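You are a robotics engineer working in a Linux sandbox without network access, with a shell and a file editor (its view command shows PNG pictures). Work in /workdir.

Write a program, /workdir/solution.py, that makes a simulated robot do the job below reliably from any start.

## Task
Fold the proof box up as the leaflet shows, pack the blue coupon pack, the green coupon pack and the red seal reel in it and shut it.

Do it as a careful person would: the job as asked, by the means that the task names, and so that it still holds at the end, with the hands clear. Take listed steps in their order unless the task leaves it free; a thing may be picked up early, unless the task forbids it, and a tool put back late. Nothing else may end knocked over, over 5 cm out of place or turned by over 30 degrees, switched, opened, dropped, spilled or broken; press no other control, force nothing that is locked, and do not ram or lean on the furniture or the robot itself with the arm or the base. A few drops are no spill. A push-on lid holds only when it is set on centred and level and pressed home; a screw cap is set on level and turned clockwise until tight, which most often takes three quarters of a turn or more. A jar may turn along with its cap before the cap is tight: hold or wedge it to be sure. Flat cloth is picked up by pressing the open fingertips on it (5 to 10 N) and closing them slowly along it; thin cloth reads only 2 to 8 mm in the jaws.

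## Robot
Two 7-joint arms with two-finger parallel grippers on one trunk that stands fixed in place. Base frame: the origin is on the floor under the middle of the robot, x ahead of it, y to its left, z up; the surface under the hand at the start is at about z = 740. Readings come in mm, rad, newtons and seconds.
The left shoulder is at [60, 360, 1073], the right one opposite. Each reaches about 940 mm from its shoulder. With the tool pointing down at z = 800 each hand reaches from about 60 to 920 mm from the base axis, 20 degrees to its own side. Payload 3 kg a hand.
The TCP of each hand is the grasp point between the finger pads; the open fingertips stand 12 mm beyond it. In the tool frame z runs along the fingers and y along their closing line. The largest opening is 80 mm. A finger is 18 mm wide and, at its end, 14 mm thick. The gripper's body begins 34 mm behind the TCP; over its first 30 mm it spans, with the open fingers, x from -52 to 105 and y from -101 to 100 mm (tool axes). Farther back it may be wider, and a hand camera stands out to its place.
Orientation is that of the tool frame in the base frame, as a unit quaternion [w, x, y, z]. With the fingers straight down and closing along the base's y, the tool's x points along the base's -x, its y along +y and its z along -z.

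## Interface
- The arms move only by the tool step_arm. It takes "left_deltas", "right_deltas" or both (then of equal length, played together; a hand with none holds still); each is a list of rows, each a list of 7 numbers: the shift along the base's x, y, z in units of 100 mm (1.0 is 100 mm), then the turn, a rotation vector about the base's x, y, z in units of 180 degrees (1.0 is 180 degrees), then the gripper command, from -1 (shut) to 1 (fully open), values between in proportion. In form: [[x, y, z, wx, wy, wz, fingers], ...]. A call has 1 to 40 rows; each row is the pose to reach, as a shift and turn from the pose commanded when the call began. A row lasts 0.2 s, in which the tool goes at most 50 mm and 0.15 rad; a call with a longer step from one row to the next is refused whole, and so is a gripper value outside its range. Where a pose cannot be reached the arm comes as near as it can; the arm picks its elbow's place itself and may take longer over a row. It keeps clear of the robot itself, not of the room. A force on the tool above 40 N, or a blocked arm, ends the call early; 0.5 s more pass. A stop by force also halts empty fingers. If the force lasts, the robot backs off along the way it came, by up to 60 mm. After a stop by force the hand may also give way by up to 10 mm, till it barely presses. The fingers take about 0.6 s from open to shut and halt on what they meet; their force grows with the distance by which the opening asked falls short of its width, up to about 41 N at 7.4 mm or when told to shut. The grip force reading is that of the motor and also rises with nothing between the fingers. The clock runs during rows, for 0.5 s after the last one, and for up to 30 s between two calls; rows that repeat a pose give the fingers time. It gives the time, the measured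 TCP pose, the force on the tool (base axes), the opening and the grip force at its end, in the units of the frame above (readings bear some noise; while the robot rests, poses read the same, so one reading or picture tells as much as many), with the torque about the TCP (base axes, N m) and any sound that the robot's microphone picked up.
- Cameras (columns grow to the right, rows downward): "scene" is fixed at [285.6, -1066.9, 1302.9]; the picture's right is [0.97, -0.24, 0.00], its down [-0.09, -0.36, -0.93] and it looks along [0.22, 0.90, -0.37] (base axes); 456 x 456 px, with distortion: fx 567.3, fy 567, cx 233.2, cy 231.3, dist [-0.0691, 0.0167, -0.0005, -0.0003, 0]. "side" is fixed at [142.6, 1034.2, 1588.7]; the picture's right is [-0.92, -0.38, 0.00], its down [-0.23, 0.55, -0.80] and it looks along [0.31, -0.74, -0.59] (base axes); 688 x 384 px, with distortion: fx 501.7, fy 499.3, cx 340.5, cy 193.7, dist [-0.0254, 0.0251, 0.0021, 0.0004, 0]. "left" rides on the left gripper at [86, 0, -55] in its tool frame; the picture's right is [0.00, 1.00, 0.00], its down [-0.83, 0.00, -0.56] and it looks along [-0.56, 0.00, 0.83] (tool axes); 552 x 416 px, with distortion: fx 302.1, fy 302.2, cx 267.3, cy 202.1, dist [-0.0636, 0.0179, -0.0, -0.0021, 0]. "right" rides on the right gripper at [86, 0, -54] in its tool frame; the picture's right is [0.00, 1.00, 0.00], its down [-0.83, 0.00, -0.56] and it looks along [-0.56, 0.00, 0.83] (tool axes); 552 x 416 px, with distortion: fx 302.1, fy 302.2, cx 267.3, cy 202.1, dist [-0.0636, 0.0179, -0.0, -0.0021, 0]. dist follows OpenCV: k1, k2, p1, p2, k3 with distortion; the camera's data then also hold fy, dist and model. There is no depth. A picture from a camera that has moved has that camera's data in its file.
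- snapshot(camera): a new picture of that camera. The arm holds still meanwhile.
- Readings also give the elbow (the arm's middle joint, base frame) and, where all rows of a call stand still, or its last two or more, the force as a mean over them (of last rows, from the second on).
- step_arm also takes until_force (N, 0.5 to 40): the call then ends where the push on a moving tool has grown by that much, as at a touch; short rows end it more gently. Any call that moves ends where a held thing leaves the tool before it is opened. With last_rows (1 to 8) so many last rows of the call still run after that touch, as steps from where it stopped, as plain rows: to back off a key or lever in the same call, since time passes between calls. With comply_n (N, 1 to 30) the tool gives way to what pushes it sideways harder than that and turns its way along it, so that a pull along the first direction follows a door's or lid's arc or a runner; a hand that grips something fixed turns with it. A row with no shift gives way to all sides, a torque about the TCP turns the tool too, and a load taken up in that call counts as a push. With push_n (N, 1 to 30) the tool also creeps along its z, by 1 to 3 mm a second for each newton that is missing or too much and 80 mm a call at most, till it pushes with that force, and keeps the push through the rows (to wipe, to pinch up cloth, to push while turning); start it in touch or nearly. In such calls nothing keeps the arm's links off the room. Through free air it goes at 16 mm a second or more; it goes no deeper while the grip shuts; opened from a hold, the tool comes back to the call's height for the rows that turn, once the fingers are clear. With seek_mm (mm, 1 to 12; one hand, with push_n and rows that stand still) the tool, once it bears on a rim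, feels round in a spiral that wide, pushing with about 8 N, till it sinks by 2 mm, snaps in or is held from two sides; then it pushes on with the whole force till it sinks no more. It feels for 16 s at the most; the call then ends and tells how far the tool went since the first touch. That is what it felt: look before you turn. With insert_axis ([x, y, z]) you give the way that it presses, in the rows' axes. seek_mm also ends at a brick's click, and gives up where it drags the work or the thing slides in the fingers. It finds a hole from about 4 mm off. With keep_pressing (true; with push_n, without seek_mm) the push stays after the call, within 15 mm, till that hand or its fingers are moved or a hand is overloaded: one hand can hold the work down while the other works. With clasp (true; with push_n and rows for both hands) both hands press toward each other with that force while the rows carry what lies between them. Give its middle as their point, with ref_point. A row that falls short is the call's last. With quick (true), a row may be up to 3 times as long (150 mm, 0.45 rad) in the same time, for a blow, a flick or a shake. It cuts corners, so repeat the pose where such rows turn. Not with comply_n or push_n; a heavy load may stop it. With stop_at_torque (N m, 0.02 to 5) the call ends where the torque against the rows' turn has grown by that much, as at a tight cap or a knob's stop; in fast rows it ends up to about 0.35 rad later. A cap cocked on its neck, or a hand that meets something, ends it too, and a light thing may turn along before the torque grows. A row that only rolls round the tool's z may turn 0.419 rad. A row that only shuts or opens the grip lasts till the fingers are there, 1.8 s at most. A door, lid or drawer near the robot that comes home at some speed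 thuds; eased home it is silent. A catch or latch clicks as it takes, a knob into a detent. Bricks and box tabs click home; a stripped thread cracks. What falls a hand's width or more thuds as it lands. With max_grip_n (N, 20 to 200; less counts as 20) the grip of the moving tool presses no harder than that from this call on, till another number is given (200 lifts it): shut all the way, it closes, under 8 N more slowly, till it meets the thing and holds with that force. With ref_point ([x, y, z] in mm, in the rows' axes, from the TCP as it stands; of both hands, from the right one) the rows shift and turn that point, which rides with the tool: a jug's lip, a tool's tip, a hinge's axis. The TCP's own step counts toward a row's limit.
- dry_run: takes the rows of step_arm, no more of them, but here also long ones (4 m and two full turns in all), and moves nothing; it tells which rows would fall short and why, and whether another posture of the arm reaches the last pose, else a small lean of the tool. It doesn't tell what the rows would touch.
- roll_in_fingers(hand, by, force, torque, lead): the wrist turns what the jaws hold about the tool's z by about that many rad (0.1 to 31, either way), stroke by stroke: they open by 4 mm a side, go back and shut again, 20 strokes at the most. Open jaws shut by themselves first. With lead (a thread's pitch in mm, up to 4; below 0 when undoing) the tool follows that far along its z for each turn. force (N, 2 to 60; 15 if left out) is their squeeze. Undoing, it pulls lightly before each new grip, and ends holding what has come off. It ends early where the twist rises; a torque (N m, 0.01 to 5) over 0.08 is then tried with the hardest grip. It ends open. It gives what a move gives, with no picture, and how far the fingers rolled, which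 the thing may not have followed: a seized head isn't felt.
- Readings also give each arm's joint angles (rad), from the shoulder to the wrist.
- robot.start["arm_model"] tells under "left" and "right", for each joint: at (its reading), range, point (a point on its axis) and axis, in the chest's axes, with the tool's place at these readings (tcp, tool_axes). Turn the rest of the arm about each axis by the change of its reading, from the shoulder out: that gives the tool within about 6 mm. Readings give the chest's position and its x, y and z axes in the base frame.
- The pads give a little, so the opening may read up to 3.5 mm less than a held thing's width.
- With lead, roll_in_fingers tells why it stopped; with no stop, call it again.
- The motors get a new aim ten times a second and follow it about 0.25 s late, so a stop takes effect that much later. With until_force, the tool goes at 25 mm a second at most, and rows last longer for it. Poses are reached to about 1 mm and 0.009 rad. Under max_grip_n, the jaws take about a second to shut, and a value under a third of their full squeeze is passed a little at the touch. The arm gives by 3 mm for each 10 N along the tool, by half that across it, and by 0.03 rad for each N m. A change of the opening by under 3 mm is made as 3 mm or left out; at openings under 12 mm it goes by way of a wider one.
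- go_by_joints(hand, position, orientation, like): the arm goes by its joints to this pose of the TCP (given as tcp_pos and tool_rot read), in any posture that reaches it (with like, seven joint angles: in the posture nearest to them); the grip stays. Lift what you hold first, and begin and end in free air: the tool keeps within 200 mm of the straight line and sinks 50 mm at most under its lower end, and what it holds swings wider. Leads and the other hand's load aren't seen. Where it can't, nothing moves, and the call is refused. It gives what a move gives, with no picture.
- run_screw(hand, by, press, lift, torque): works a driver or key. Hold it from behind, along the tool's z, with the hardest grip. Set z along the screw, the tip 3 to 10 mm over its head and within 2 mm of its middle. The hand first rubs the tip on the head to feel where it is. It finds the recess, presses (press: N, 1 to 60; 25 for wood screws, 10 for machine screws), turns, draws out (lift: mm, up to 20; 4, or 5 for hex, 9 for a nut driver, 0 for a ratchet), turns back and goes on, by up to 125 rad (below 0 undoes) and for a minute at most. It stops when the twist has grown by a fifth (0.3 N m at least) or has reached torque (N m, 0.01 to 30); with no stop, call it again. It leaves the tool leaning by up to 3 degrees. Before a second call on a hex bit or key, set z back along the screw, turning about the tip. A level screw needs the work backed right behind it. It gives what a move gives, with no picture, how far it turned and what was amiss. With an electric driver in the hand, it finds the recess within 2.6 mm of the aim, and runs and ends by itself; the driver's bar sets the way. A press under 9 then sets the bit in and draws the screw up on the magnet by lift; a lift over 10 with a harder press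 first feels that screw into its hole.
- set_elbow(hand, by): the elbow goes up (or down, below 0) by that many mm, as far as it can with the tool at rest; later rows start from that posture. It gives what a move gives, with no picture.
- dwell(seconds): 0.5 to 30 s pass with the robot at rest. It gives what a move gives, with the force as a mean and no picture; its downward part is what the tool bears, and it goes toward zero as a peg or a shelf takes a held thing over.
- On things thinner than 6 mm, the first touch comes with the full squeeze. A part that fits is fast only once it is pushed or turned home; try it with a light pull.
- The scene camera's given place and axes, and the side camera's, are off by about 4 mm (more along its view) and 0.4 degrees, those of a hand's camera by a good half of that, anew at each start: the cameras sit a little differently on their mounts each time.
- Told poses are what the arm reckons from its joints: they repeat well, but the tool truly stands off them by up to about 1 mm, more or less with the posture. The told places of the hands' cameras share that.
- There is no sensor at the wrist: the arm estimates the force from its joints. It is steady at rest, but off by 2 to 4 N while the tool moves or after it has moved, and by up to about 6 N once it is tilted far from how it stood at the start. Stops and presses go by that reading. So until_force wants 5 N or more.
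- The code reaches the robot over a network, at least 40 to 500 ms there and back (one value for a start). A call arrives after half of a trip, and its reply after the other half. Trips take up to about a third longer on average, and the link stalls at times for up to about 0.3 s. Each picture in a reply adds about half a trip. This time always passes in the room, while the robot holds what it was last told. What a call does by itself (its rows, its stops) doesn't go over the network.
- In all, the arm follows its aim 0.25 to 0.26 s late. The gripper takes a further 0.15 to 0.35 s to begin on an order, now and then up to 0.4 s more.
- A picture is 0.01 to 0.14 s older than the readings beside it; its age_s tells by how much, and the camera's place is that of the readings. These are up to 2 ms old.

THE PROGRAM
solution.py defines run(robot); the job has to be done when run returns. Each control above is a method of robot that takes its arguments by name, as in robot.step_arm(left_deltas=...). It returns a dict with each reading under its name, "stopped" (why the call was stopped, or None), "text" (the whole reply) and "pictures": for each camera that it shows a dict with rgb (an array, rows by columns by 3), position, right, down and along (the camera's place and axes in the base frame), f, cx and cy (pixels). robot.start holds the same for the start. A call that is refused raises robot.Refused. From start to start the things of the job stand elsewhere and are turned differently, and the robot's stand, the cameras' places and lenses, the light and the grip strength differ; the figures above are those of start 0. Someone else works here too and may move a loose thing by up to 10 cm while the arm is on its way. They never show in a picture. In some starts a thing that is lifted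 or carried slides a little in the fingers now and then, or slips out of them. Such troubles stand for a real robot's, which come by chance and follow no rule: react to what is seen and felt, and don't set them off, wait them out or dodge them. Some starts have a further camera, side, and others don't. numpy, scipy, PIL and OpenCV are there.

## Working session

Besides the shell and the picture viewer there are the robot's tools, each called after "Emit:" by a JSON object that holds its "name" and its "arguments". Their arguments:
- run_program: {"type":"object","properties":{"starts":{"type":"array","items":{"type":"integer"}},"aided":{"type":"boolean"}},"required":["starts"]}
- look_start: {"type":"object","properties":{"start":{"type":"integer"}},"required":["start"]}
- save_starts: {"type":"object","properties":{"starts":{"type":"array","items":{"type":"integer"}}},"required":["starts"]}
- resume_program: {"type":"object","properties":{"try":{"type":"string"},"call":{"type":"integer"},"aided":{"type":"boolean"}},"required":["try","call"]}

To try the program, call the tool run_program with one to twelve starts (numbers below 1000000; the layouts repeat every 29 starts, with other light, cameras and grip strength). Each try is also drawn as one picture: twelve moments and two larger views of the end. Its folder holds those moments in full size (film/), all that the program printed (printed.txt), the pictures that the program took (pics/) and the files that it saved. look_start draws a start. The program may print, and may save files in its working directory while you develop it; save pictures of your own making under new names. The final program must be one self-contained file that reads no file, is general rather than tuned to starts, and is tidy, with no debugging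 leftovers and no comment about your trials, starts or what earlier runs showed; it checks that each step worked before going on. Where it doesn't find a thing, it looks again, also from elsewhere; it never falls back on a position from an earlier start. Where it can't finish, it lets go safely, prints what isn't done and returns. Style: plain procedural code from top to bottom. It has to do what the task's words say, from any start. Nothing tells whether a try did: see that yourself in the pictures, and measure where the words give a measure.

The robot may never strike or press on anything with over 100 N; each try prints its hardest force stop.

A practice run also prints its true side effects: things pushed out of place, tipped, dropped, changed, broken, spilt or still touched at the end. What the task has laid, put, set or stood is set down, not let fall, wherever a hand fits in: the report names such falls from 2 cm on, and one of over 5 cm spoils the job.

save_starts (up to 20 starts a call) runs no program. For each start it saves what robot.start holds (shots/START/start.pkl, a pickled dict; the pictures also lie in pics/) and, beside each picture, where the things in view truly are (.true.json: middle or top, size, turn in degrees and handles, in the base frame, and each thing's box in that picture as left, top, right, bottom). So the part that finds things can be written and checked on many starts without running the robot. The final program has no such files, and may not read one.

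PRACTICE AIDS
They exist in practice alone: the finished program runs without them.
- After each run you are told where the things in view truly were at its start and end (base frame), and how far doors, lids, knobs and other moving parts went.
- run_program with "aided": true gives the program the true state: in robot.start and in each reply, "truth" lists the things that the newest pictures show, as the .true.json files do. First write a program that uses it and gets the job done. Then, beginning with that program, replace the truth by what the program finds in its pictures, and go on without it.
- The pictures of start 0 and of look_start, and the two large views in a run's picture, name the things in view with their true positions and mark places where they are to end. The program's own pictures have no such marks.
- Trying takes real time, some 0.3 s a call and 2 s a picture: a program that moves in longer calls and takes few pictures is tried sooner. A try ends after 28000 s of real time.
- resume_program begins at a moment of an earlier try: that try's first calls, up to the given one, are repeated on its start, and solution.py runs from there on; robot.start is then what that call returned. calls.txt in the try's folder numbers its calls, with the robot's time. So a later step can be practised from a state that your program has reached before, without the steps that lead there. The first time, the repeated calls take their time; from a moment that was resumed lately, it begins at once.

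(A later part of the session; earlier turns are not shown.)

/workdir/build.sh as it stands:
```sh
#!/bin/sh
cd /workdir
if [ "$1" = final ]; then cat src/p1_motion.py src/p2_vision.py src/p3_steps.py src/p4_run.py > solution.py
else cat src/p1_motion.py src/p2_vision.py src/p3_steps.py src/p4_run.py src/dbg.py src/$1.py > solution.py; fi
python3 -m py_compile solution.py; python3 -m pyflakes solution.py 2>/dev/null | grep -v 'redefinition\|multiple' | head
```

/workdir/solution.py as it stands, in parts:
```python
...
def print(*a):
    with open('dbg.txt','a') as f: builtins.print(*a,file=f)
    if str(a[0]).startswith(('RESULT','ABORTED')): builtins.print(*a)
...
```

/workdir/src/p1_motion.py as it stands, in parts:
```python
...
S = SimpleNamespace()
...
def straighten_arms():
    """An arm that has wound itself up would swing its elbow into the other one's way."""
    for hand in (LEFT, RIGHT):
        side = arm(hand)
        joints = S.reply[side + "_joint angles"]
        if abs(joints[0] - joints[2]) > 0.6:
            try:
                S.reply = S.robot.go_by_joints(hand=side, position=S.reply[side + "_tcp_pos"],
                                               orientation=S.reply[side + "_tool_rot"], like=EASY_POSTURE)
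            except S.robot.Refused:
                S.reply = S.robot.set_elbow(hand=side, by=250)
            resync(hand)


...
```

View /workdir/runs/110_start61/film.png

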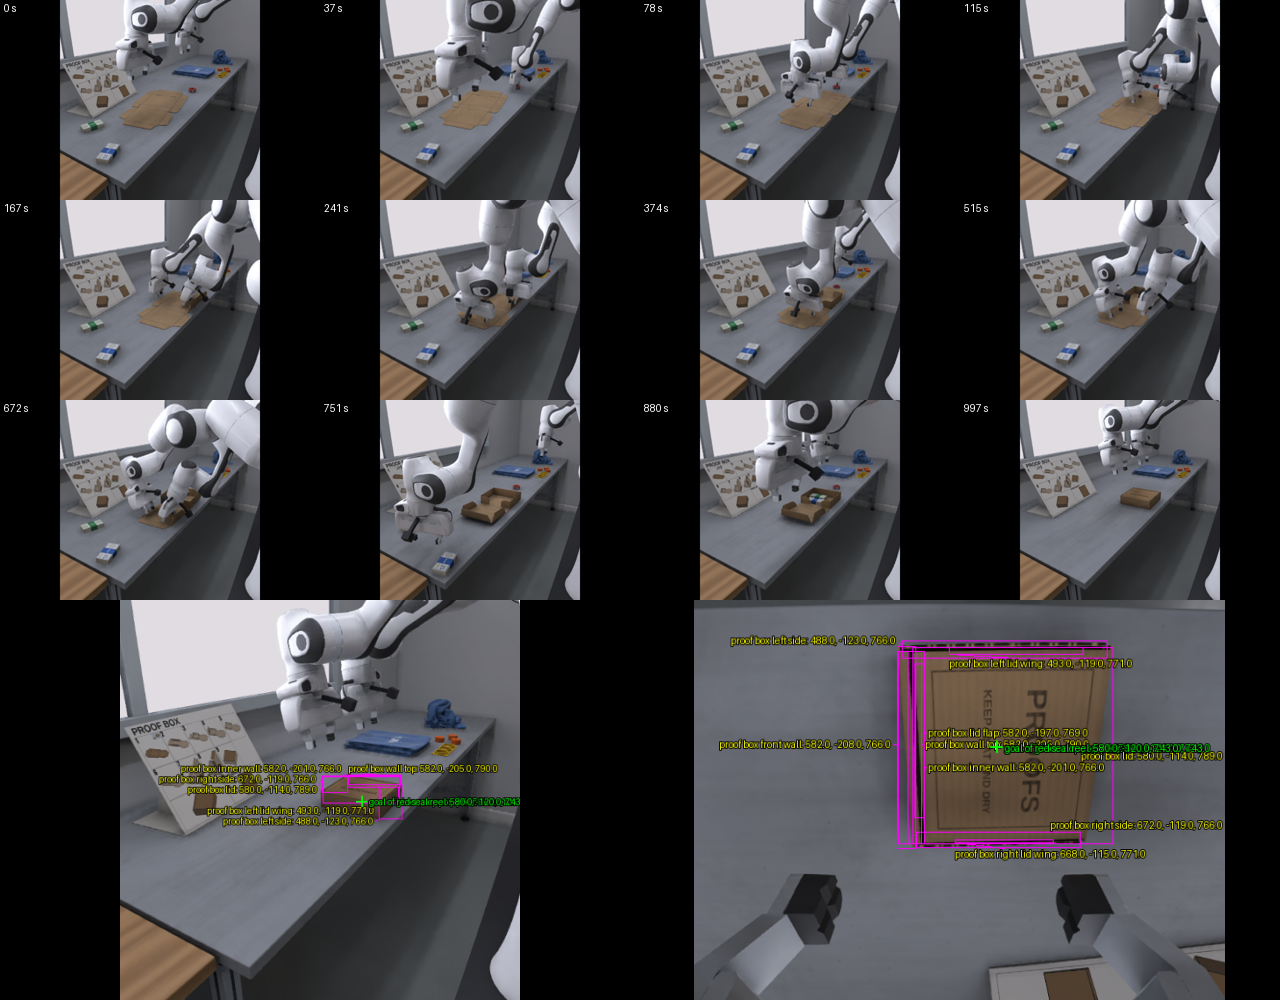

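```bash
cd /workdir; cut -c1-260 runs/110_start83/dbg.txt; sed -n 915,925p solution.py
```

```text
#12 take_stock/take_stock: [431.7 -95.9 -10.3] err [-2.5  4.  -0.1] |  | TRUE 
stock: goal [ 460. -114.    0.] edge 290.0 {'blue': [365.0, 430.0], 'gree': [596.0, 351.0], 'red ': [550.0, -397.0]}
#22 slide_box: [ 458.8 -113.5   -0.7] err [-3.   4.4 -0.1] |  | TRUE 
#35 calibrate_cameras: [ 461.3 -116.3   -0.6] err [-0.5  1.6 -0. ] |  | TRUE 
  #65 go_by_joints left 
#67 fold_side/fold_lengthwise: [ 462.5 -115.8   -0.7] err [-0.3  1.7  0.1] | ns=87 | TRUE lbe=-11 lfe=-11 ls=86
#96 fold_side/fold_lengthwise: [ 461.3 -116.6   -0.8] err [-0.   1.8  0.1] | ns=87 fs=87 | TRUE rbe=-11 rfe=-11 rs=86
#138 fold_ears: [ 462.  -116.8   -0.7] err [-0.2  1.6  0.1] | ns=88 fs=88 | TRUE lbe=94 lfe=85 rbe=94 rfe=83
#165 raise_front: [ 462.2 -116.6   -0.9] err [-0.3  1.9  0.1] | fw=17 ns=88 fs=88 | TRUE fw=14 wt=8
  #179 [290] persist/roll_front/let_up stopped in row 1 (right hand): the held thing left the tool; the commanded pose is now the measured  ('l', [466.0, 80.0, 757.0], [-1.3, 1.4, 5.6])
  #186 [303] persist/roll_front/latch stopped in row 11 (right hand): the force on the tool changed by as much as was asked; the commanded heard: click, click ('r', [461.0, -199.0, 757.0], [-0.9, 0.3, 2.1])
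  #193 go_by_joints right 
#195 roll_front: [ 460.4 -114.2   -0.4] err [-0.4  1.2  0. ] |  | TRUE fw=89 iw=90 lfe=90 ls=89 rfe=90 rs=89 wt=89
  #218 back_wall_seen 55 true 53 19.7
  #221 back_wall_seen 85 true 82 18.2
  #232 go_by_joints left 
#234 fold_back_wall: [ 461.8 -115.    -0.4] err [-0.3  1.3  0. ] | bw=0 lid=6 | TRUE iw=88 lid=4 wt=91
  #264 go_by_joints right 
#266 fold_wing/fold_lengthwise: [ 464.3 -116.3    0. ] err [-0.2  0.8  0.1] | bw=1 lid=5 nw=90 | TRUE llw=88
  #294 go_by_joints right 
#296 fold_wing/fold_lengthwise: [ 464.4 -115.5    0.1] err [0.1 1.4 0.2] | bw=2 lid=5 nw=90 fw=91 | TRUE rlw=90
  #309 [493] fold_flap/fold/pry stopped in row 1 (left hand): the arm was blocked (hand on something outside); the commanded pose is ('l', [462.0, 232.0, 754.0], [-0.9, 3.7, 1.6])
fold flap: stopped in row 1 (left hand): the arm was blocked (hand on something outside); the commanded pose is now the measured one
  TROUBLE 309 [('fold_flap', 1223), ('fold', 941), ('pry', 921), ('go', 176), ('move', 171)]
  #317 go_by_joints right 
#319 persist: [ 464.1 -118.     0.1] err [-0.2  1.1  0.2] | bw=2 lid=4 flap=24 nw=89 fw=91 | TRUE 
  #339 go_by_joints left 
  #340 go_by_joints right 
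#342 fold_flap: [ 464.1 -118.5    0.2] err [-0.3  1.1 -0.1] | bw=3 lid=4 flap=4 nw=89 fw=90 | TRUE 
  #370 go_by_joints left 
  #371 go_by_joints right 
#373 fold_flap: [ 464.7 -119.1    0.2] err [-0.1  1.1  0.2] | bw=2 lid=4 flap=67 nw=89 fw=91 | TRUE lf=68
  #375 go_by_joints right 
#377 pack: [ 464.5 -119.2    0.2] err [-0.2  1.   0.2] | bw=2 lid=4 flap=66 nw=89 fw=91 | TRUE 
  #380 sight blue [365.1 428.8] -9 err (array([-0.9,  0.8]), 750, 1)
  #394 sight blue [478.9 -79.1] 0 err (array([-1.1, -1.1]), 753, 0)
  #398 go_by_joints right 
#400 pack: [ 464.5 -119.2    0.2] err [-0.2  0.9  0.2] | bw=2 lid=5 flap=67 nw=89 fw=91 | TRUE 
  #402 go_by_joints right 
#404 pack: [ 464.6 -119.4    0.2] err [-0.2  0.7  0.2] | bw=2 lid=5 flap=67 nw=89 fw=91 | TRUE 
  #407 sight gree [598.5 351. ] 0 err (array([-0.5,  1. ]), 750, -1)
  #421 sight gree [ 491.1 -145.3] 0 err (array([-0.9, -0.3]), 753, -1)
  #425 go_by_joints right 
#427 pack: [ 464.5 -119.2    0.2] err [-0.2  0.9  0.2] | bw=2 lid=5 flap=67 nw=89 fw=91 | TRUE 
  #429 go_by_joints right 
#431 pack: [ 464.6 -119.2    0.2] err [-0.1  1.   0.2] | bw=2 lid=4 flap=67 nw=89 fw=91 | TRUE 
  #434 sight red  [ 557.7 -403. ] 0 err (array([0.7, 2. ]), 751, 19)
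  #447 sight red  [ 411.2 -134.4] -90 err (array([0.2, 0.6]), 754, -70)
  #450 go_by_joints right 
#452 pack: [ 464.5 -119.2    0.2] err [-0.2  1.   0.2] | bw=3 lid=4 flap=67 nw=89 fw=91 | TRUE 
  #463 back_wall_seen 55 true 51 15.9
  #466 back_wall_seen 80 true 82 21.5
  #486 go_by_joints left 
  #487 go_by_joints right 
#489 shut: [ 465.4 -114.9    0.4] err [-0.4  0.7 -0. ] | bw=87 lid=89 flap=90 nw=89 fw=91 | TRUE lid=93 lf=87
RESULT None
        radius -= min(3.5, missing / 1.8)
    if missing > push - 2:
        raise Trouble("the panel's edge was not felt")
    slack = radius + spring - length
    for height in (2, 4.5, lift):
        radius = slack + np.sqrt((length - spring) ** 2 - (0.85 * height) ** 2)
        go(hand, lifting(radius, floor + height, height - 1.2), step=2)
    go(hand, pose(first, radius, floor + lift, skew / 2, drop), pose(first, radius, floor + lift, 0, drop))
    go(hand, pose(second, radius, floor + 1.2, -skew / 2, drop), pose(second, radius, floor + 1.2, -skew, drop))
    return under
```

```bash
cd /workdir; python3 - <<'E'
import re
p='src/p1_motion.py'; s=open(p).read()
s=s.replace("""            except S.robot.Refused:
                S.reply = S.robot.set_elbow(hand=side, by=250)
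""","""            except S.robot.Refused:
                with suppress(S.robot.Refused):
                    S.reply = S.robot.set_elbow(hand=side, by=250)
""")
open(p,'w').write(s)
E
./build.sh final; wc solution.py; awk 'length>125' solution.py | wc -l; python3 - <<'E'
import ast,re
src=open('/workdir/solution.py').read(); t=ast.parse(src)
for n in t.body:
    names=[n.name] if isinstance(n,(ast.FunctionDef,ast.ClassDef)) else [x.id for a in getattr(n,'targets',[]) for x in ast.walk(a) if isinstance(x,ast.Name)]
    for k in names:
        if len(re.findall(r'\b'+k+r'\b',src))<2: print('unused',k)
for k in sorted(set(re.findall(r'\bS\.(\w+)',src))): print(k,len(re.findall(r'\bS\.'+k+r'\b',src)),end='; ')
E
```

```text
 1412  8206 62182 solution.py
5
unused run
aim 18; angles 35; box 36; calibrated 3; clicks 3; clutter 3; edge 7; fixed 4; goal 7; grey 4; held 9; lost 5; mirror 13; mount 3; off_seat 5; places 23; reply 15; robot 9; surveys 3; troubled 7; unsure 9; wall_folded 4; 
```

Emit:
{"name": "run_program", "arguments": {"starts": [87,88,89,91,92,93,95,99,101,104,106,108]}}

```text
start 87: the program ran to its end; ended at 800 s after 462 calls; force stops 0; side effects: none; picture: runs/111_start87/film.png
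truly, at the start (base frame, mm): proof box middle [574.0, 47.0, 741.0], turned -25.0 degrees; blue coupon pack middle [465.0, 379.0, 750.0], turned 57.0 degrees; proof box inside top [574.0, 48.0, 743.0], turned -25.0 degrees; green coupon pack middle [727.0, 391.0, 750.0], turned 135.0 degrees; red seal reel middle [532.0, -254.0, 751.0], turned -31.0 degrees; proof box left lid wing middle [571.0, 290.0, 741.0], turned to 0.0 degrees (shut 90.0, open 0.0); proof box wall top middle [515.0, -78.0, 741.0], turned to -0.0 degrees (shut 90.0, open 0.0); proof box inner wall middle [504.0, -103.0, 741.0], turned to 0.0 degrees (shut 90.0, open 0.0); proof box front wall middle [527.0, -54.0, 741.0], turned to -0.0 degrees (shut 90.0, open 0.0); proof box lid flap middle [709.0, 334.0, 741.0], turned to 0.0 degrees (shut 90.0, open 0.0); proof box lid middle [666.0, 242.0, 741.0], turned to 0.0 degrees (shut 90.0, open 0.0); proof box left front ear middle [421.0, -6.0, 741.0], turned to -0.0 degrees (shut 90.0, open 0.0); proof box left back ear middle [516.0, 195.0, 741.0], turned to 0.0 degrees (shut 90.0, open 0.0); proof box right front ear middle [630.0, -104.0, 741.0], turned to -0.0 degrees (shut 90.0, open 0.0); proof box left side middle [469.0, 96.0, 741.0], turned to 0.0 degrees (shut 90.0, open 0.0); proof box back wall middle [621.0, 147.0, 741.0], turned to -0.0 degrees (shut 90.0, open 0.0)
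truly, at the end (base frame, mm): proof box middle [566.0, -116.0, 741.0], turned 0.0 degrees; blue coupon pack middle [582.0, -75.0, 753.0], turned 0.0 degrees; proof box inside top [566.0, -114.0, 743.0], turned 0.0 degrees; green coupon pack middle [597.0, -144.0, 753.0], turned -180.0 degrees; red seal reel middle [513.0, -137.0, 754.0], turned -30.0 degrees; proof box wall top middle [566.0, -199.0, 790.0], turned to 89.0 degrees (shut 90.0, open 0.0); proof box lid middle [566.0, -109.0, 789.0], turned to 92.7 degrees (shut 90.0, open 0.0); proof box lid flap middle [566.0, -191.0, 770.0], turned to 86.9 degrees (shut 90.0, open 0.0); proof box inner wall middle [566.0, -196.0, 766.0], turned to 90.1 degrees (shut 90.0, open 0.0); proof box front wall middle [566.0, -203.0, 766.0], turned to 89.4 degrees (shut 90.0, open 0.0); proof box right front ear middle [628.0, -200.0, 766.0], turned to 89.6 degrees (shut 90.0, open 0.0); proof box right lid wing middle [654.0, -112.0, 771.0], turned to 88.9 degrees (shut 90.0, open 0.0); proof box left front ear middle [503.0, -199.0, 766.0], turned to 89.6 degrees (shut 90.0, open 0.0); proof box right side middle [658.0, -116.0, 766.0], turned to 89.2 degrees (shut 90.0, open 0.0); proof box left lid wing middle [479.0, -112.0, 771.0], turned to 88.5 degrees (shut 90.0, open 0.0); proof box left side middle [474.0, -116.0, 766.0], turned to 89.2 degrees (shut 90.0, open 0.0)
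truly, parts that move: proof box left lid wing turns from 90 (shut) to 0 (open) degrees: 0 at the start, 0 to 151.2 on the way, 88.5 at the end; proof box wall top turns from 90 (shut) to 0 (open) degrees: -0 at the start, -0 to 97.1 on the way, 89 at the end; proof box inner wall turns from 90 (shut) to 0 (open) degrees: 0 at the start, 0 to 108.7 on the way, 90.1 at the end; proof box front wall turns from 90 (shut) to 0 (open) degrees: -0 at the start, -0 to 91.6 on the way, 89.4 at the end; proof box lid flap turns from 90 (shut) to 0 (open) degrees: 0 at the start, 0 to 118.7 on the way, 86.9 at the end; proof box lid turns from 90 (shut) to 0 (open) degrees: 0 at the start, -0.1 to 92.7 on the way, 92.7 at the end; proof box left front ear turns from 90 (shut) to 0 (open) degrees: -0 at the start, -27.7 to 142.9 on the way, 89.6 at the end; proof box left back ear turns from 90 (shut) to 0 (open) degrees: 0 at the start, -27.6 to 165.9 on the way, 89.4 at the end
The box is folded, packed and shut.

start 88: the program ran to its end; ended at 832 s after 526 calls; force stops 0; side effects: none; picture: runs/111_start88/film.png
truly, at the start (base frame, mm): proof box middle [389.0, 32.0, 741.0], turned 3.0 degrees; blue coupon pack middle [322.0, 469.0, 750.0], turned -134.0 degrees; proof box inside top [389.0, 34.0, 743.0], turned 3.0 degrees; green coupon pack middle [633.0, 329.0, 750.0], turned 9.0 degrees; red seal reel middle [572.0, -326.0, 751.0], turned 156.0 degrees; leaflet middle [756.0, 55.0, 873.0], turned -99.0 degrees; proof box right front ear middle [511.0, -73.0, 741.0], turned to -0.0 degrees (shut 90.0, open 0.0); proof box lid flap middle [372.0, 349.0, 741.0], turned to 0.0 degrees (shut 90.0, open 0.0); proof box right lid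 wing middle [482.0, 257.0, 741.0], turned to 0.0 degrees (shut 90.0, open 0.0); proof box right side middle [505.0, 39.0, 741.0], turned to 0.0 degrees (shut 90.0, open 0.0); proof box lid middle [377.0, 248.0, 741.0], turned to 0.0 degrees (shut 90.0, open 0.0); proof box inner wall middle [398.0, -132.0, 741.0], turned to 0.0 degrees (shut 90.0, open 0.0); proof box wall top middle [397.0, -106.0, 741.0], turned to -0.0 degrees (shut 90.0, open 0.0); proof box front wall middle [395.0, -78.0, 741.0], turned to -0.0 degrees (shut 90.0, open 0.0); proof box right back ear middle [498.0, 149.0, 741.0], turned to 0.0 degrees (shut 90.0, open 0.0); proof box left lid wing middle [272.0, 246.0, 741.0], turned to 0.0 degrees (shut 90.0, open 0.0)
truly, at the end (base frame, mm): proof box middle [442.0, -117.0, 741.0], turned 2.0 degrees; blue coupon pack middle [454.0, -76.0, 753.0], turned -178.0 degrees; proof box inside top [442.0, -115.0, 743.0], turned 2.0 degrees; green coupon pack middle [469.0, -146.0, 753.0], turned 2.0 degrees; red seal reel middle [390.0, -139.0, 754.0], turned 159.0 degrees; proof box wall top middle [445.0, -200.0, 790.0], turned to 89.2 degrees (shut 90.0, open 0.0); proof box lid middle [442.0, -110.0, 790.0], turned to 92.6 degrees (shut 90.0, open 0.0); proof box lid flap middle [445.0, -192.0, 770.0], turned to 87.0 degrees (shut 90.0, open 0.0); proof box inner wall middle [445.0, -197.0, 766.0], turned to 89.9 degrees (shut 90.0, open 0.0); proof box front wall middle [445.0, -204.0, 766.0], turned to 89.4 degrees (shut 90.0, open 0.0); proof box right front ear middle [507.0, -198.0, 766.0], turned to 89.6 degrees (shut 90.0, open 0.0); proof box right lid wing middle [530.0, -110.0, 771.0], turned to 88.7 degrees (shut 90.0, open 0.0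); proof box left front ear middle [382.0, -202.0, 766.0], turned to 89.6 degrees (shut 90.0, open 0.0); proof box right side middle [534.0, -114.0, 766.0], turned to 89.2 degrees (shut 90.0, open 0.0); proof box left lid wing middle [355.0, -116.0, 771.0], turned to 88.5 degrees (shut 90.0, open 0.0); proof box left side middle [351.0, -120.0, 766.0], turned to 89.2 degrees (shut 90.0, open 0.0)
truly, parts that move: proof box right front ear turns from 90 (shut) to 0 (open) degrees: -0 at the start, -27.9 to 143.3 on the way, 89.6 at the end; proof box lid flap turns from 90 (shut) to 0 (open) degrees: 0 at the start, 0 to 118.3 on the way, 87 at the end; proof box right lid wing turns from 90 (shut) to 0 (open) degrees: 0 at the start, 0 to 152 on the way, 88.7 at the end; proof box right side turns from 90 (shut) to 0 (open) degrees: 0 at the start, 0 to 146.5 on the way, 89.2 at the end; proof box lid turns from 90 (shut) to 0 (open) degrees: 0 at the start, -0.2 to 92.7 on the way, 92.6 at the end; proof box inner wall turns from 90 (shut) to 0 (open) degrees: 0 at the start, 0 to 108 on the way, 89.9 at the end; proof box wall top turns from 90 (shut) to 0 (open) degrees: -0 at the start, -0 to 97.5 on the way, 89.2 at the end; proof box front wall turns from 90 (shut) to 0 (open) degrees: -0 at the start, -0 to 91.2 on the way, 89.4 at the end
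pack blue coupon pack: stopped in row 3 (left hand): the held thing left the tool; the commanded pose is now the measured one
pack blue coupon pack: stopped in row 3 (left hand): the held thing left the tool; the commanded pose is now the measured one
The box is folded, packed and shut.

start 89: the program ran to its end; ended at 747 s after 440 calls; force stops 0; side effects: none; picture: runs/111_start89/film.png
truly, at the start (base frame, mm): proof box middle [470.0, -186.0, 741.0], turned -17.0 degrees; blue coupon pack middle [452.0, 268.0, 750.0], turned -103.0 degrees; proof box inside top [470.0, -185.0, 743.0], turned -17.0 degrees; green coupon pack middle [488.0, 413.0, 750.0], turned 143.0 degrees; red seal reel middle [588.0, -457.0, 751.0], turned 93.0 degrees; proof box lid flap middle [561.0, 117.0, 741.0], turned to 0.0 degrees (shut 90.0, open 0.0); proof box right side middle [581.0, -220.0, 741.0], turned to 0.0 degrees (shut 90.0, open 0.0); proof box right front ear middle [548.0, -327.0, 741.0], turned to -0.0 degrees (shut 90.0, open 0.0); proof box lid middle [532.0, 21.0, 741.0], turned to 0.0 degrees (shut 90.0, open 0.0); proof box right lid wing middle [634.0, -7.0, 741.0], turned to 0.0 degrees (shut 90.0, open 0.0); proof box front wall middle [438.0, -292.0, 741.0], turned to -0.0 degrees (shut 90.0, open 0.0); proof box left lid wing middle [432.0, 54.0, 741.0], turned to 0.0 degrees (shut 90.0, open 0.0); proof box right back ear middle [612.0, -114.0, 741.0], turned to 0.0 degrees (shut 90.0, open 0.0); proof box wall top middle [430.0, -319.0, 741.0], turned to -0.0 degrees (shut 90.0, open 0.0); proof box inner wall middle [422.0, -344.0, 741.0], turned to 0.0 degrees (shut 90.0, open 0.0); proof box back wall middle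 [502.0, -80.0, 741.0], turned to -0.0 degrees (shut 90.0, open 0.0)
truly, at the end (base frame, mm): proof box middle [505.0, -110.0, 741.0], turned -1.0 degrees; blue coupon pack middle [522.0, -69.0, 753.0], turned -1.0 degrees; proof box inside top [505.0, -109.0, 743.0], turned -1.0 degrees; green coupon pack middle [534.0, -138.0, 753.0], turned 179.0 degrees; red seal reel middle [451.0, -129.0, 754.0], turned 93.0 degrees; proof box wall top middle [504.0, -194.0, 790.0], turned to 88.1 degrees (shut 90.0, open 0.0); proof box lid middle [505.0, -103.0, 790.0], turned to 92.4 degrees (shut 90.0, open 0.0); proof box lid flap middle [504.0, -186.0, 770.0], turned to 87.2 degrees (shut 90.0, open 0.0); proof box inner wall middle [504.0, -190.0, 766.0], turned to 91.0 degrees (shut 90.0, open 0.0); proof box front wall middle [504.0, -197.0, 766.0], turned to 89.4 degrees (shut 90.0, open 0.0); proof box right front ear middle [566.0, -194.0, 766.0], turned to 89.6 degrees (shut 90.0, open 0.0); proof box right lid wing middle [592.0, -107.0, 771.0], turned to 89.1 degrees (shut 90.0, open 0.0); proof box left front ear middle [441.0, -193.0, 766.0], turned to 89.6 degrees (shut 90.0, open 0.0); proof box right side middle [597.0, -111.0, 766.0], turned to 89.2 degrees (shut 90.0, open 0.0); proof box left lid wing middle [417.0, -105.0, 771.0], turned to 88.7 degrees (shut 90.0, open 0.0); proof box left side middle [413.0, -109.0, 766.0], turned to 89.2 degrees (shut 90.0, open 0.0)
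truly, parts that move: proof box lid flap turns from 90 (shut) to 0 (open) degrees: 0 at the start, 0 to 119.7 on the way, 87.2 at the end; proof box right side turns from 90 (shut) to 0 (open) degrees: 0 at the start, 0 to 144.9 on the way, 89.2 at the end; proof box right front ear turns from 90 (shut) to 0 (open) degrees: -0 at the start, -24.5 to 144.2 on the way, 89.6 at the end; proof box lid turns from 90 (shut) to 0 (open) degrees: 0 at the start, -0.1 to 92.4 on the way, 92.4 at the end; proof box right lid wing turns from 90 (shut) to 0 (open) degrees: 0 at the start, 0 to 152 on the way, 89.1 at the end; proof box front wall turns from 90 (shut) to 0 (open) degrees: -0 at the start, -0 to 91.2 on the way, 89.4 at the end; proof box left lid wing turns from 90 (shut) to 0 (open) degrees: 0 at the start, 0 to 151 on the way, 88.7 at the end; proof box right back ear turns from 90 (shut) to 0 (open) degrees: 0 at the start, -24.5 to 160.7 on the way, 89.5 at the end
The box is folded, packed and shut.

start 91: the program ran to its end; ended at 896 s after 550 calls; force stops 0; side effects: none; picture: runs/111_start91/film.png
truly, at the start (base frame, mm): proof box middle [588.0, -153.0, 741.0], turned 26.0 degrees; blue coupon pack middle [544.0, 230.0, 750.0], turned -22.0 degrees; proof box inside top [588.0, -151.0, 743.0], turned 26.0 degrees; green coupon pack middle [838.0, 262.0, 750.0], turned 137.0 degrees; red seal reel middle [554.0, -556.0, 751.0], turned 60.0 degrees; proof box left front ear middle [535.0, -305.0, 741.0], turned to -0.0 degrees (shut 90.0, open 0.0); proof box left side middle [485.0, -204.0, 741.0], turned to 0.0 degrees (shut 90.0, open 0.0); proof box front wall middle [637.0, -252.0, 741.0], turned to -0.0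 degrees (shut 90.0, open 0.0); proof box wall top middle [650.0, -277.0, 741.0], turned to -0.0 degrees (shut 90.0, open 0.0); proof box inner wall middle [662.0, -301.0, 741.0], turned to -0.0 degrees (shut 90.0, open 0.0); proof box left back ear middle [436.0, -105.0, 741.0], turned to 0.0 degrees (shut 90.0, open 0.0); proof box lid flap middle [447.0, 131.0, 741.0], turned to 0.0 degrees (shut 90.0, open 0.0); proof box right lid wing middle [586.0, 91.0, 741.0], turned to 0.0 degrees (shut 90.0, open 0.0); proof box lid middle [492.0, 41.0, 741.0], turned to -0.0 degrees (shut 90.0, open 0.0); proof box back wall middle [539.0, -54.0, 741.0], turned to -0.0 degrees (shut 90.0, open 0.0); proof box right front ear middle [742.0, -202.0, 741.0], turned to -0.0 degrees (shut 90.0, open 0.0)
truly, at the end (base frame, mm): proof box middle [575.0, -112.0, 741.0], turned 1.0 degrees; blue coupon pack middle [590.0, -66.0, 753.0], turned 1.0 degrees; proof box inside top [575.0, -110.0, 743.0], turned 1.0 degrees; red seal reel middle [522.0, -131.0, 754.0], turned 62.0 degrees; proof box wall top middle [577.0, -195.0, 790.0], turned to 89.3 degrees (shut 90.0, open 0.0); proof box lid middle [575.0, -104.0, 789.0], turned to 93.3 degrees (shut 90.0, open 0.0); proof box lid flap middle [576.0, -187.0, 768.0], turned to 86.3 degrees (shut 90.0, open 0.0); proof box inner wall middle [577.0, -191.0, 766.0], turned to 89.9 degrees (shut 90.0, open 0.0); proof box front wall middle [577.0, -198.0, 766.0], turned to 89.4 degrees (shut 90.0, open 0.0); proof box right front ear middle [639.0, -194.0, 766.0], turned to 89.6 degrees (shut 90.0, open 0.0); proof box left front ear middle [514.0, -196.0, 766.0], turned to 89.6 degrees (shut 90.0, open 0.0); proof box right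 lid wing middle [663.0, -106.0, 770.0], turned to 89.1 degrees (shut 90.0, open 0.0); proof box right side middle [667.0, -110.0, 766.0], turned to 89.3 degrees (shut 90.0, open 0.0); proof box left lid wing middle [488.0, -109.0, 770.0], turned to 88.6 degrees (shut 90.0, open 0.0); proof box left side middle [484.0, -113.0, 766.0], turned to 89.3 degrees (shut 90.0, open 0.0); proof box back wall middle [574.0, -24.0, 766.0], turned to 87.4 degrees (shut 90.0, open 0.0)
truly, parts that move: proof box left front ear turns from 90 (shut) to 0 (open) degrees: -0 at the start, -25.4 to 144.5 on the way, 89.6 at the end; proof box left side turns from 90 (shut) to 0 (open) degrees: 0 at the start, 0 to 145.2 on the way, 89.3 at the end; proof box front wall turns from 90 (shut) to 0 (open) degrees: -0 at the start, -0 to 91.5 on the way, 89.4 at the end; proof box wall top turns from 90 (shut) to 0 (open) degrees: -0 at the start, -0 to 97.6 on the way, 89.3 at the end; proof box inner wall turns from 90 (shut) to 0 (open) degrees: -0 at the start, -0 to 107.8 on the way, 89.9 at the end; proof box left back ear turns from 90 (shut) to 0 (open) degrees: 0 at the start, -25.4 to 162.8 on the way, 89.4 at the end; proof box lid flap turns from 90 (shut) to 0 (open) degrees: 0 at the start, 0 to 116.6 on the way, 86.3 at the end; proof box right lid wing turns from 90 (shut) to 0 (open) degrees: 0 at the start, 0 to 152.1 on the way, 89.1 at the end
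The box is folded, packed and shut.

start 92: the program ran to its end; ended at 748 s after 469 calls; force stops 1, the hardest at 40 N; side effects: none; picture: runs/111_start92/film.png
truly, at the start (base frame, mm): proof box middle [540.0, -49.0, 741.0], turned -14.0 degrees; blue coupon pack middle [476.0, 323.0, 750.0], turned -54.0 degrees; proof box inside top [540.0, -47.0, 743.0], turned -14.0 degrees; green coupon pack middle [622.0, 365.0, 750.0], turned 65.0 degrees; red seal reel middle [596.0, -350.0, 751.0], turned -109.0 degrees; proof box lid flap middle [617.0, 258.0, 741.0], turned to 0.0 degrees (shut 90.0, open 0.0); proof box lid middle [593.0, 161.0, 741.0], turned to 0.0 degrees (shut 90.0, open 0.0); proof box left lid wing middle [491.0, 190.0, 741.0], turned to 0.0 degrees (shut 90.0, open 0.0); proof box front wall middle [512.0, -156.0, 741.0], turned to -0.0 degrees (shut 90.0, open 0.0); proof box wall top middle [506.0, -183.0, 741.0], turned to -0.0 degrees (shut 90.0, open 0.0); proof box inner wall middle [499.0, -209.0, 741.0], turned to 0.0 degrees (shut 90.0, open 0.0); proof box right front ear middle [624.0, -186.0, 741.0], turned to -0.0 degrees (shut 90.0, open 0.0); proof box right side middle [652.0, -77.0, 741.0], turned to 0.0 degrees (shut 90.0, open 0.0); proof box right lid wing middle [696.0, 138.0, 741.0], turned to 0.0 degrees (shut 90.0, open 0.0); proof box left front ear middle [400.0, -130.0, 741.0], turned to -0.0 degrees (shut 90.0, open 0.0); proof box back wall middle [567.0, 58.0, 741.0], turned to -0.0 degrees (shut 90.0, open 0.0)
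truly, at the end (base frame, mm): proof box middle [565.0, -115.0, 741.0], turned 1.0 degrees; blue coupon pack middle [579.0, -72.0, 753.0], turned 3.0 degrees; proof box inside top [565.0, -113.0, 743.0], turned 1.0 degrees; green coupon pack middle [595.0, -142.0, 753.0], turned -179.0 degrees; red seal reel middle [512.0, -134.0, 754.0], turned -110.0 degrees; proof box wall top middle [566.0, -199.0, 790.0], turned to 89.4 degrees (shut 90.0, open 0.0); proof box lid middle [565.0, -108.0, 789.0], turned to 92.7 degrees (shut 90.0, open 0.0); proof box lid flap middle [566.0, -190.0, 770.0], turned to 86.9 degrees (shut 90.0, open 0.0); proof box inner wall middle [566.0, -195.0, 766.0], turned to 89.8 degrees (shut 90.0, open 0.0); proof box front wall middle [567.0, -202.0, 766.0], turned to 89.4 degrees (shut 90.0, open 0.0); proof box right front ear middle [629.0, -197.0, 766.0], turned to 89.6 degrees (shut 90.0, open 0.0); proof box right lid wing middle [652.0, -110.0, 771.0], turned to 88.9 degrees (shut 90.0, open 0.0); proof box left front ear middle [504.0, -200.0, 766.0], turned to 89.6 degrees (shut 90.0, open 0.0); proof box right side middle [657.0, -114.0, 766.0], turned to 89.2 degrees (shut 90.0, open 0.0); proof box left lid wing middle [477.0, -113.0, 771.0], turned to 87.7 degrees (shut 90.0, open 0.0); proof box left side middle [473.0, -117.0, 766.0], turned to 89.2 degrees (shut 90.0, open 0.0)
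truly, parts that move: proof box lid flap turns from 90 (shut) to 0 (open) degrees: 0 at the start, 0 to 119.1 on the way, 86.9 at the end; proof box lid turns from 90 (shut) to 0 (open) degrees: 0 at the start, -0.2 to 92.7 on the way, 92.7 at the end; proof box left lid wing turns from 90 (shut) to 0 (open) degrees: 0 at the start, 0 to 149.4 on the way, 87.7 at the end; proof box front wall turns from 90 (shut) to 0 (open) degrees: -0 at the start, -0 to 92 on the way, 89.4 at the end; proof box wall top turns from 90 (shut) to 0 (open) degrees: -0 at the start, -0 to 96.5 on the way, 89.4 at the end; proof box inner wall turns from 90 (shut) to 0 (open) degrees: 0 at the start, 0 to 108.6 on the way, 89.8 at the end; proof box right front ear turns from 90 (shut) to 0 (open) degrees: -0 at the start, -25.9 to 143.4 on the way, 89.6 at the end; proof box right side turns from 90 (shut) to 0 (open) degrees: 0 at the start, 0 to 145.4 on the way, 89.2 at the end
The box is folded, packed and shut.

start 93: the program ran to its end; ended at 1031 s after 512 calls; force stops 0; side effects: none; picture: runs/111_start93/film.png
truly, at the start (base frame, mm): proof box middle [540.0, 8.0, 741.0], turned 28.0 degrees; blue coupon pack middle [487.0, 380.0, 750.0], turned -107.0 degrees; proof box inside top [540.0, 9.0, 743.0], turned 28.0 degrees; green coupon pack middle [756.0, 292.0, 750.0], turned -65.0 degrees; red seal reel middle [665.0, -329.0, 751.0], turned 101.0 degrees; proof box right lid wing middle [529.0, 251.0, 741.0], turned to 0.0 degrees (shut 90.0, open 0.0); proof box left front ear middle [492.0, -146.0, 741.0], turned to -0.0 degrees (shut 90.0, open 0.0); proof box lid middle [437.0, 198.0, 741.0], turned to -0.0 degrees (shut 90.0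, open 0.0); proof box right back ear middle [589.0, 159.0, 741.0], turned to 0.0 degrees (shut 90.0, open 0.0); proof box lid flap middle [389.0, 287.0, 741.0], turned to 0.0 degrees (shut 90.0, open 0.0); proof box inner wall middle [619.0, -138.0, 741.0], turned to -0.0 degrees (shut 90.0, open 0.0); proof box wall top middle [606.0, -114.0, 741.0], turned to -0.0 degrees (shut 90.0, open 0.0); proof box front wall middle [593.0, -90.0, 741.0], turned to -0.0 degrees (shut 90.0, open 0.0); proof box back wall middle [488.0, 105.0, 741.0], turned to -0.0 degrees (shut 90.0, open 0.0); proof box left side middle [439.0, -48.0, 741.0], turned to 0.0 degrees (shut 90.0, open 0.0); proof box right front ear middle [695.0, -36.0, 741.0], turned to -0.0 degrees (shut 90.0, open 0.0)
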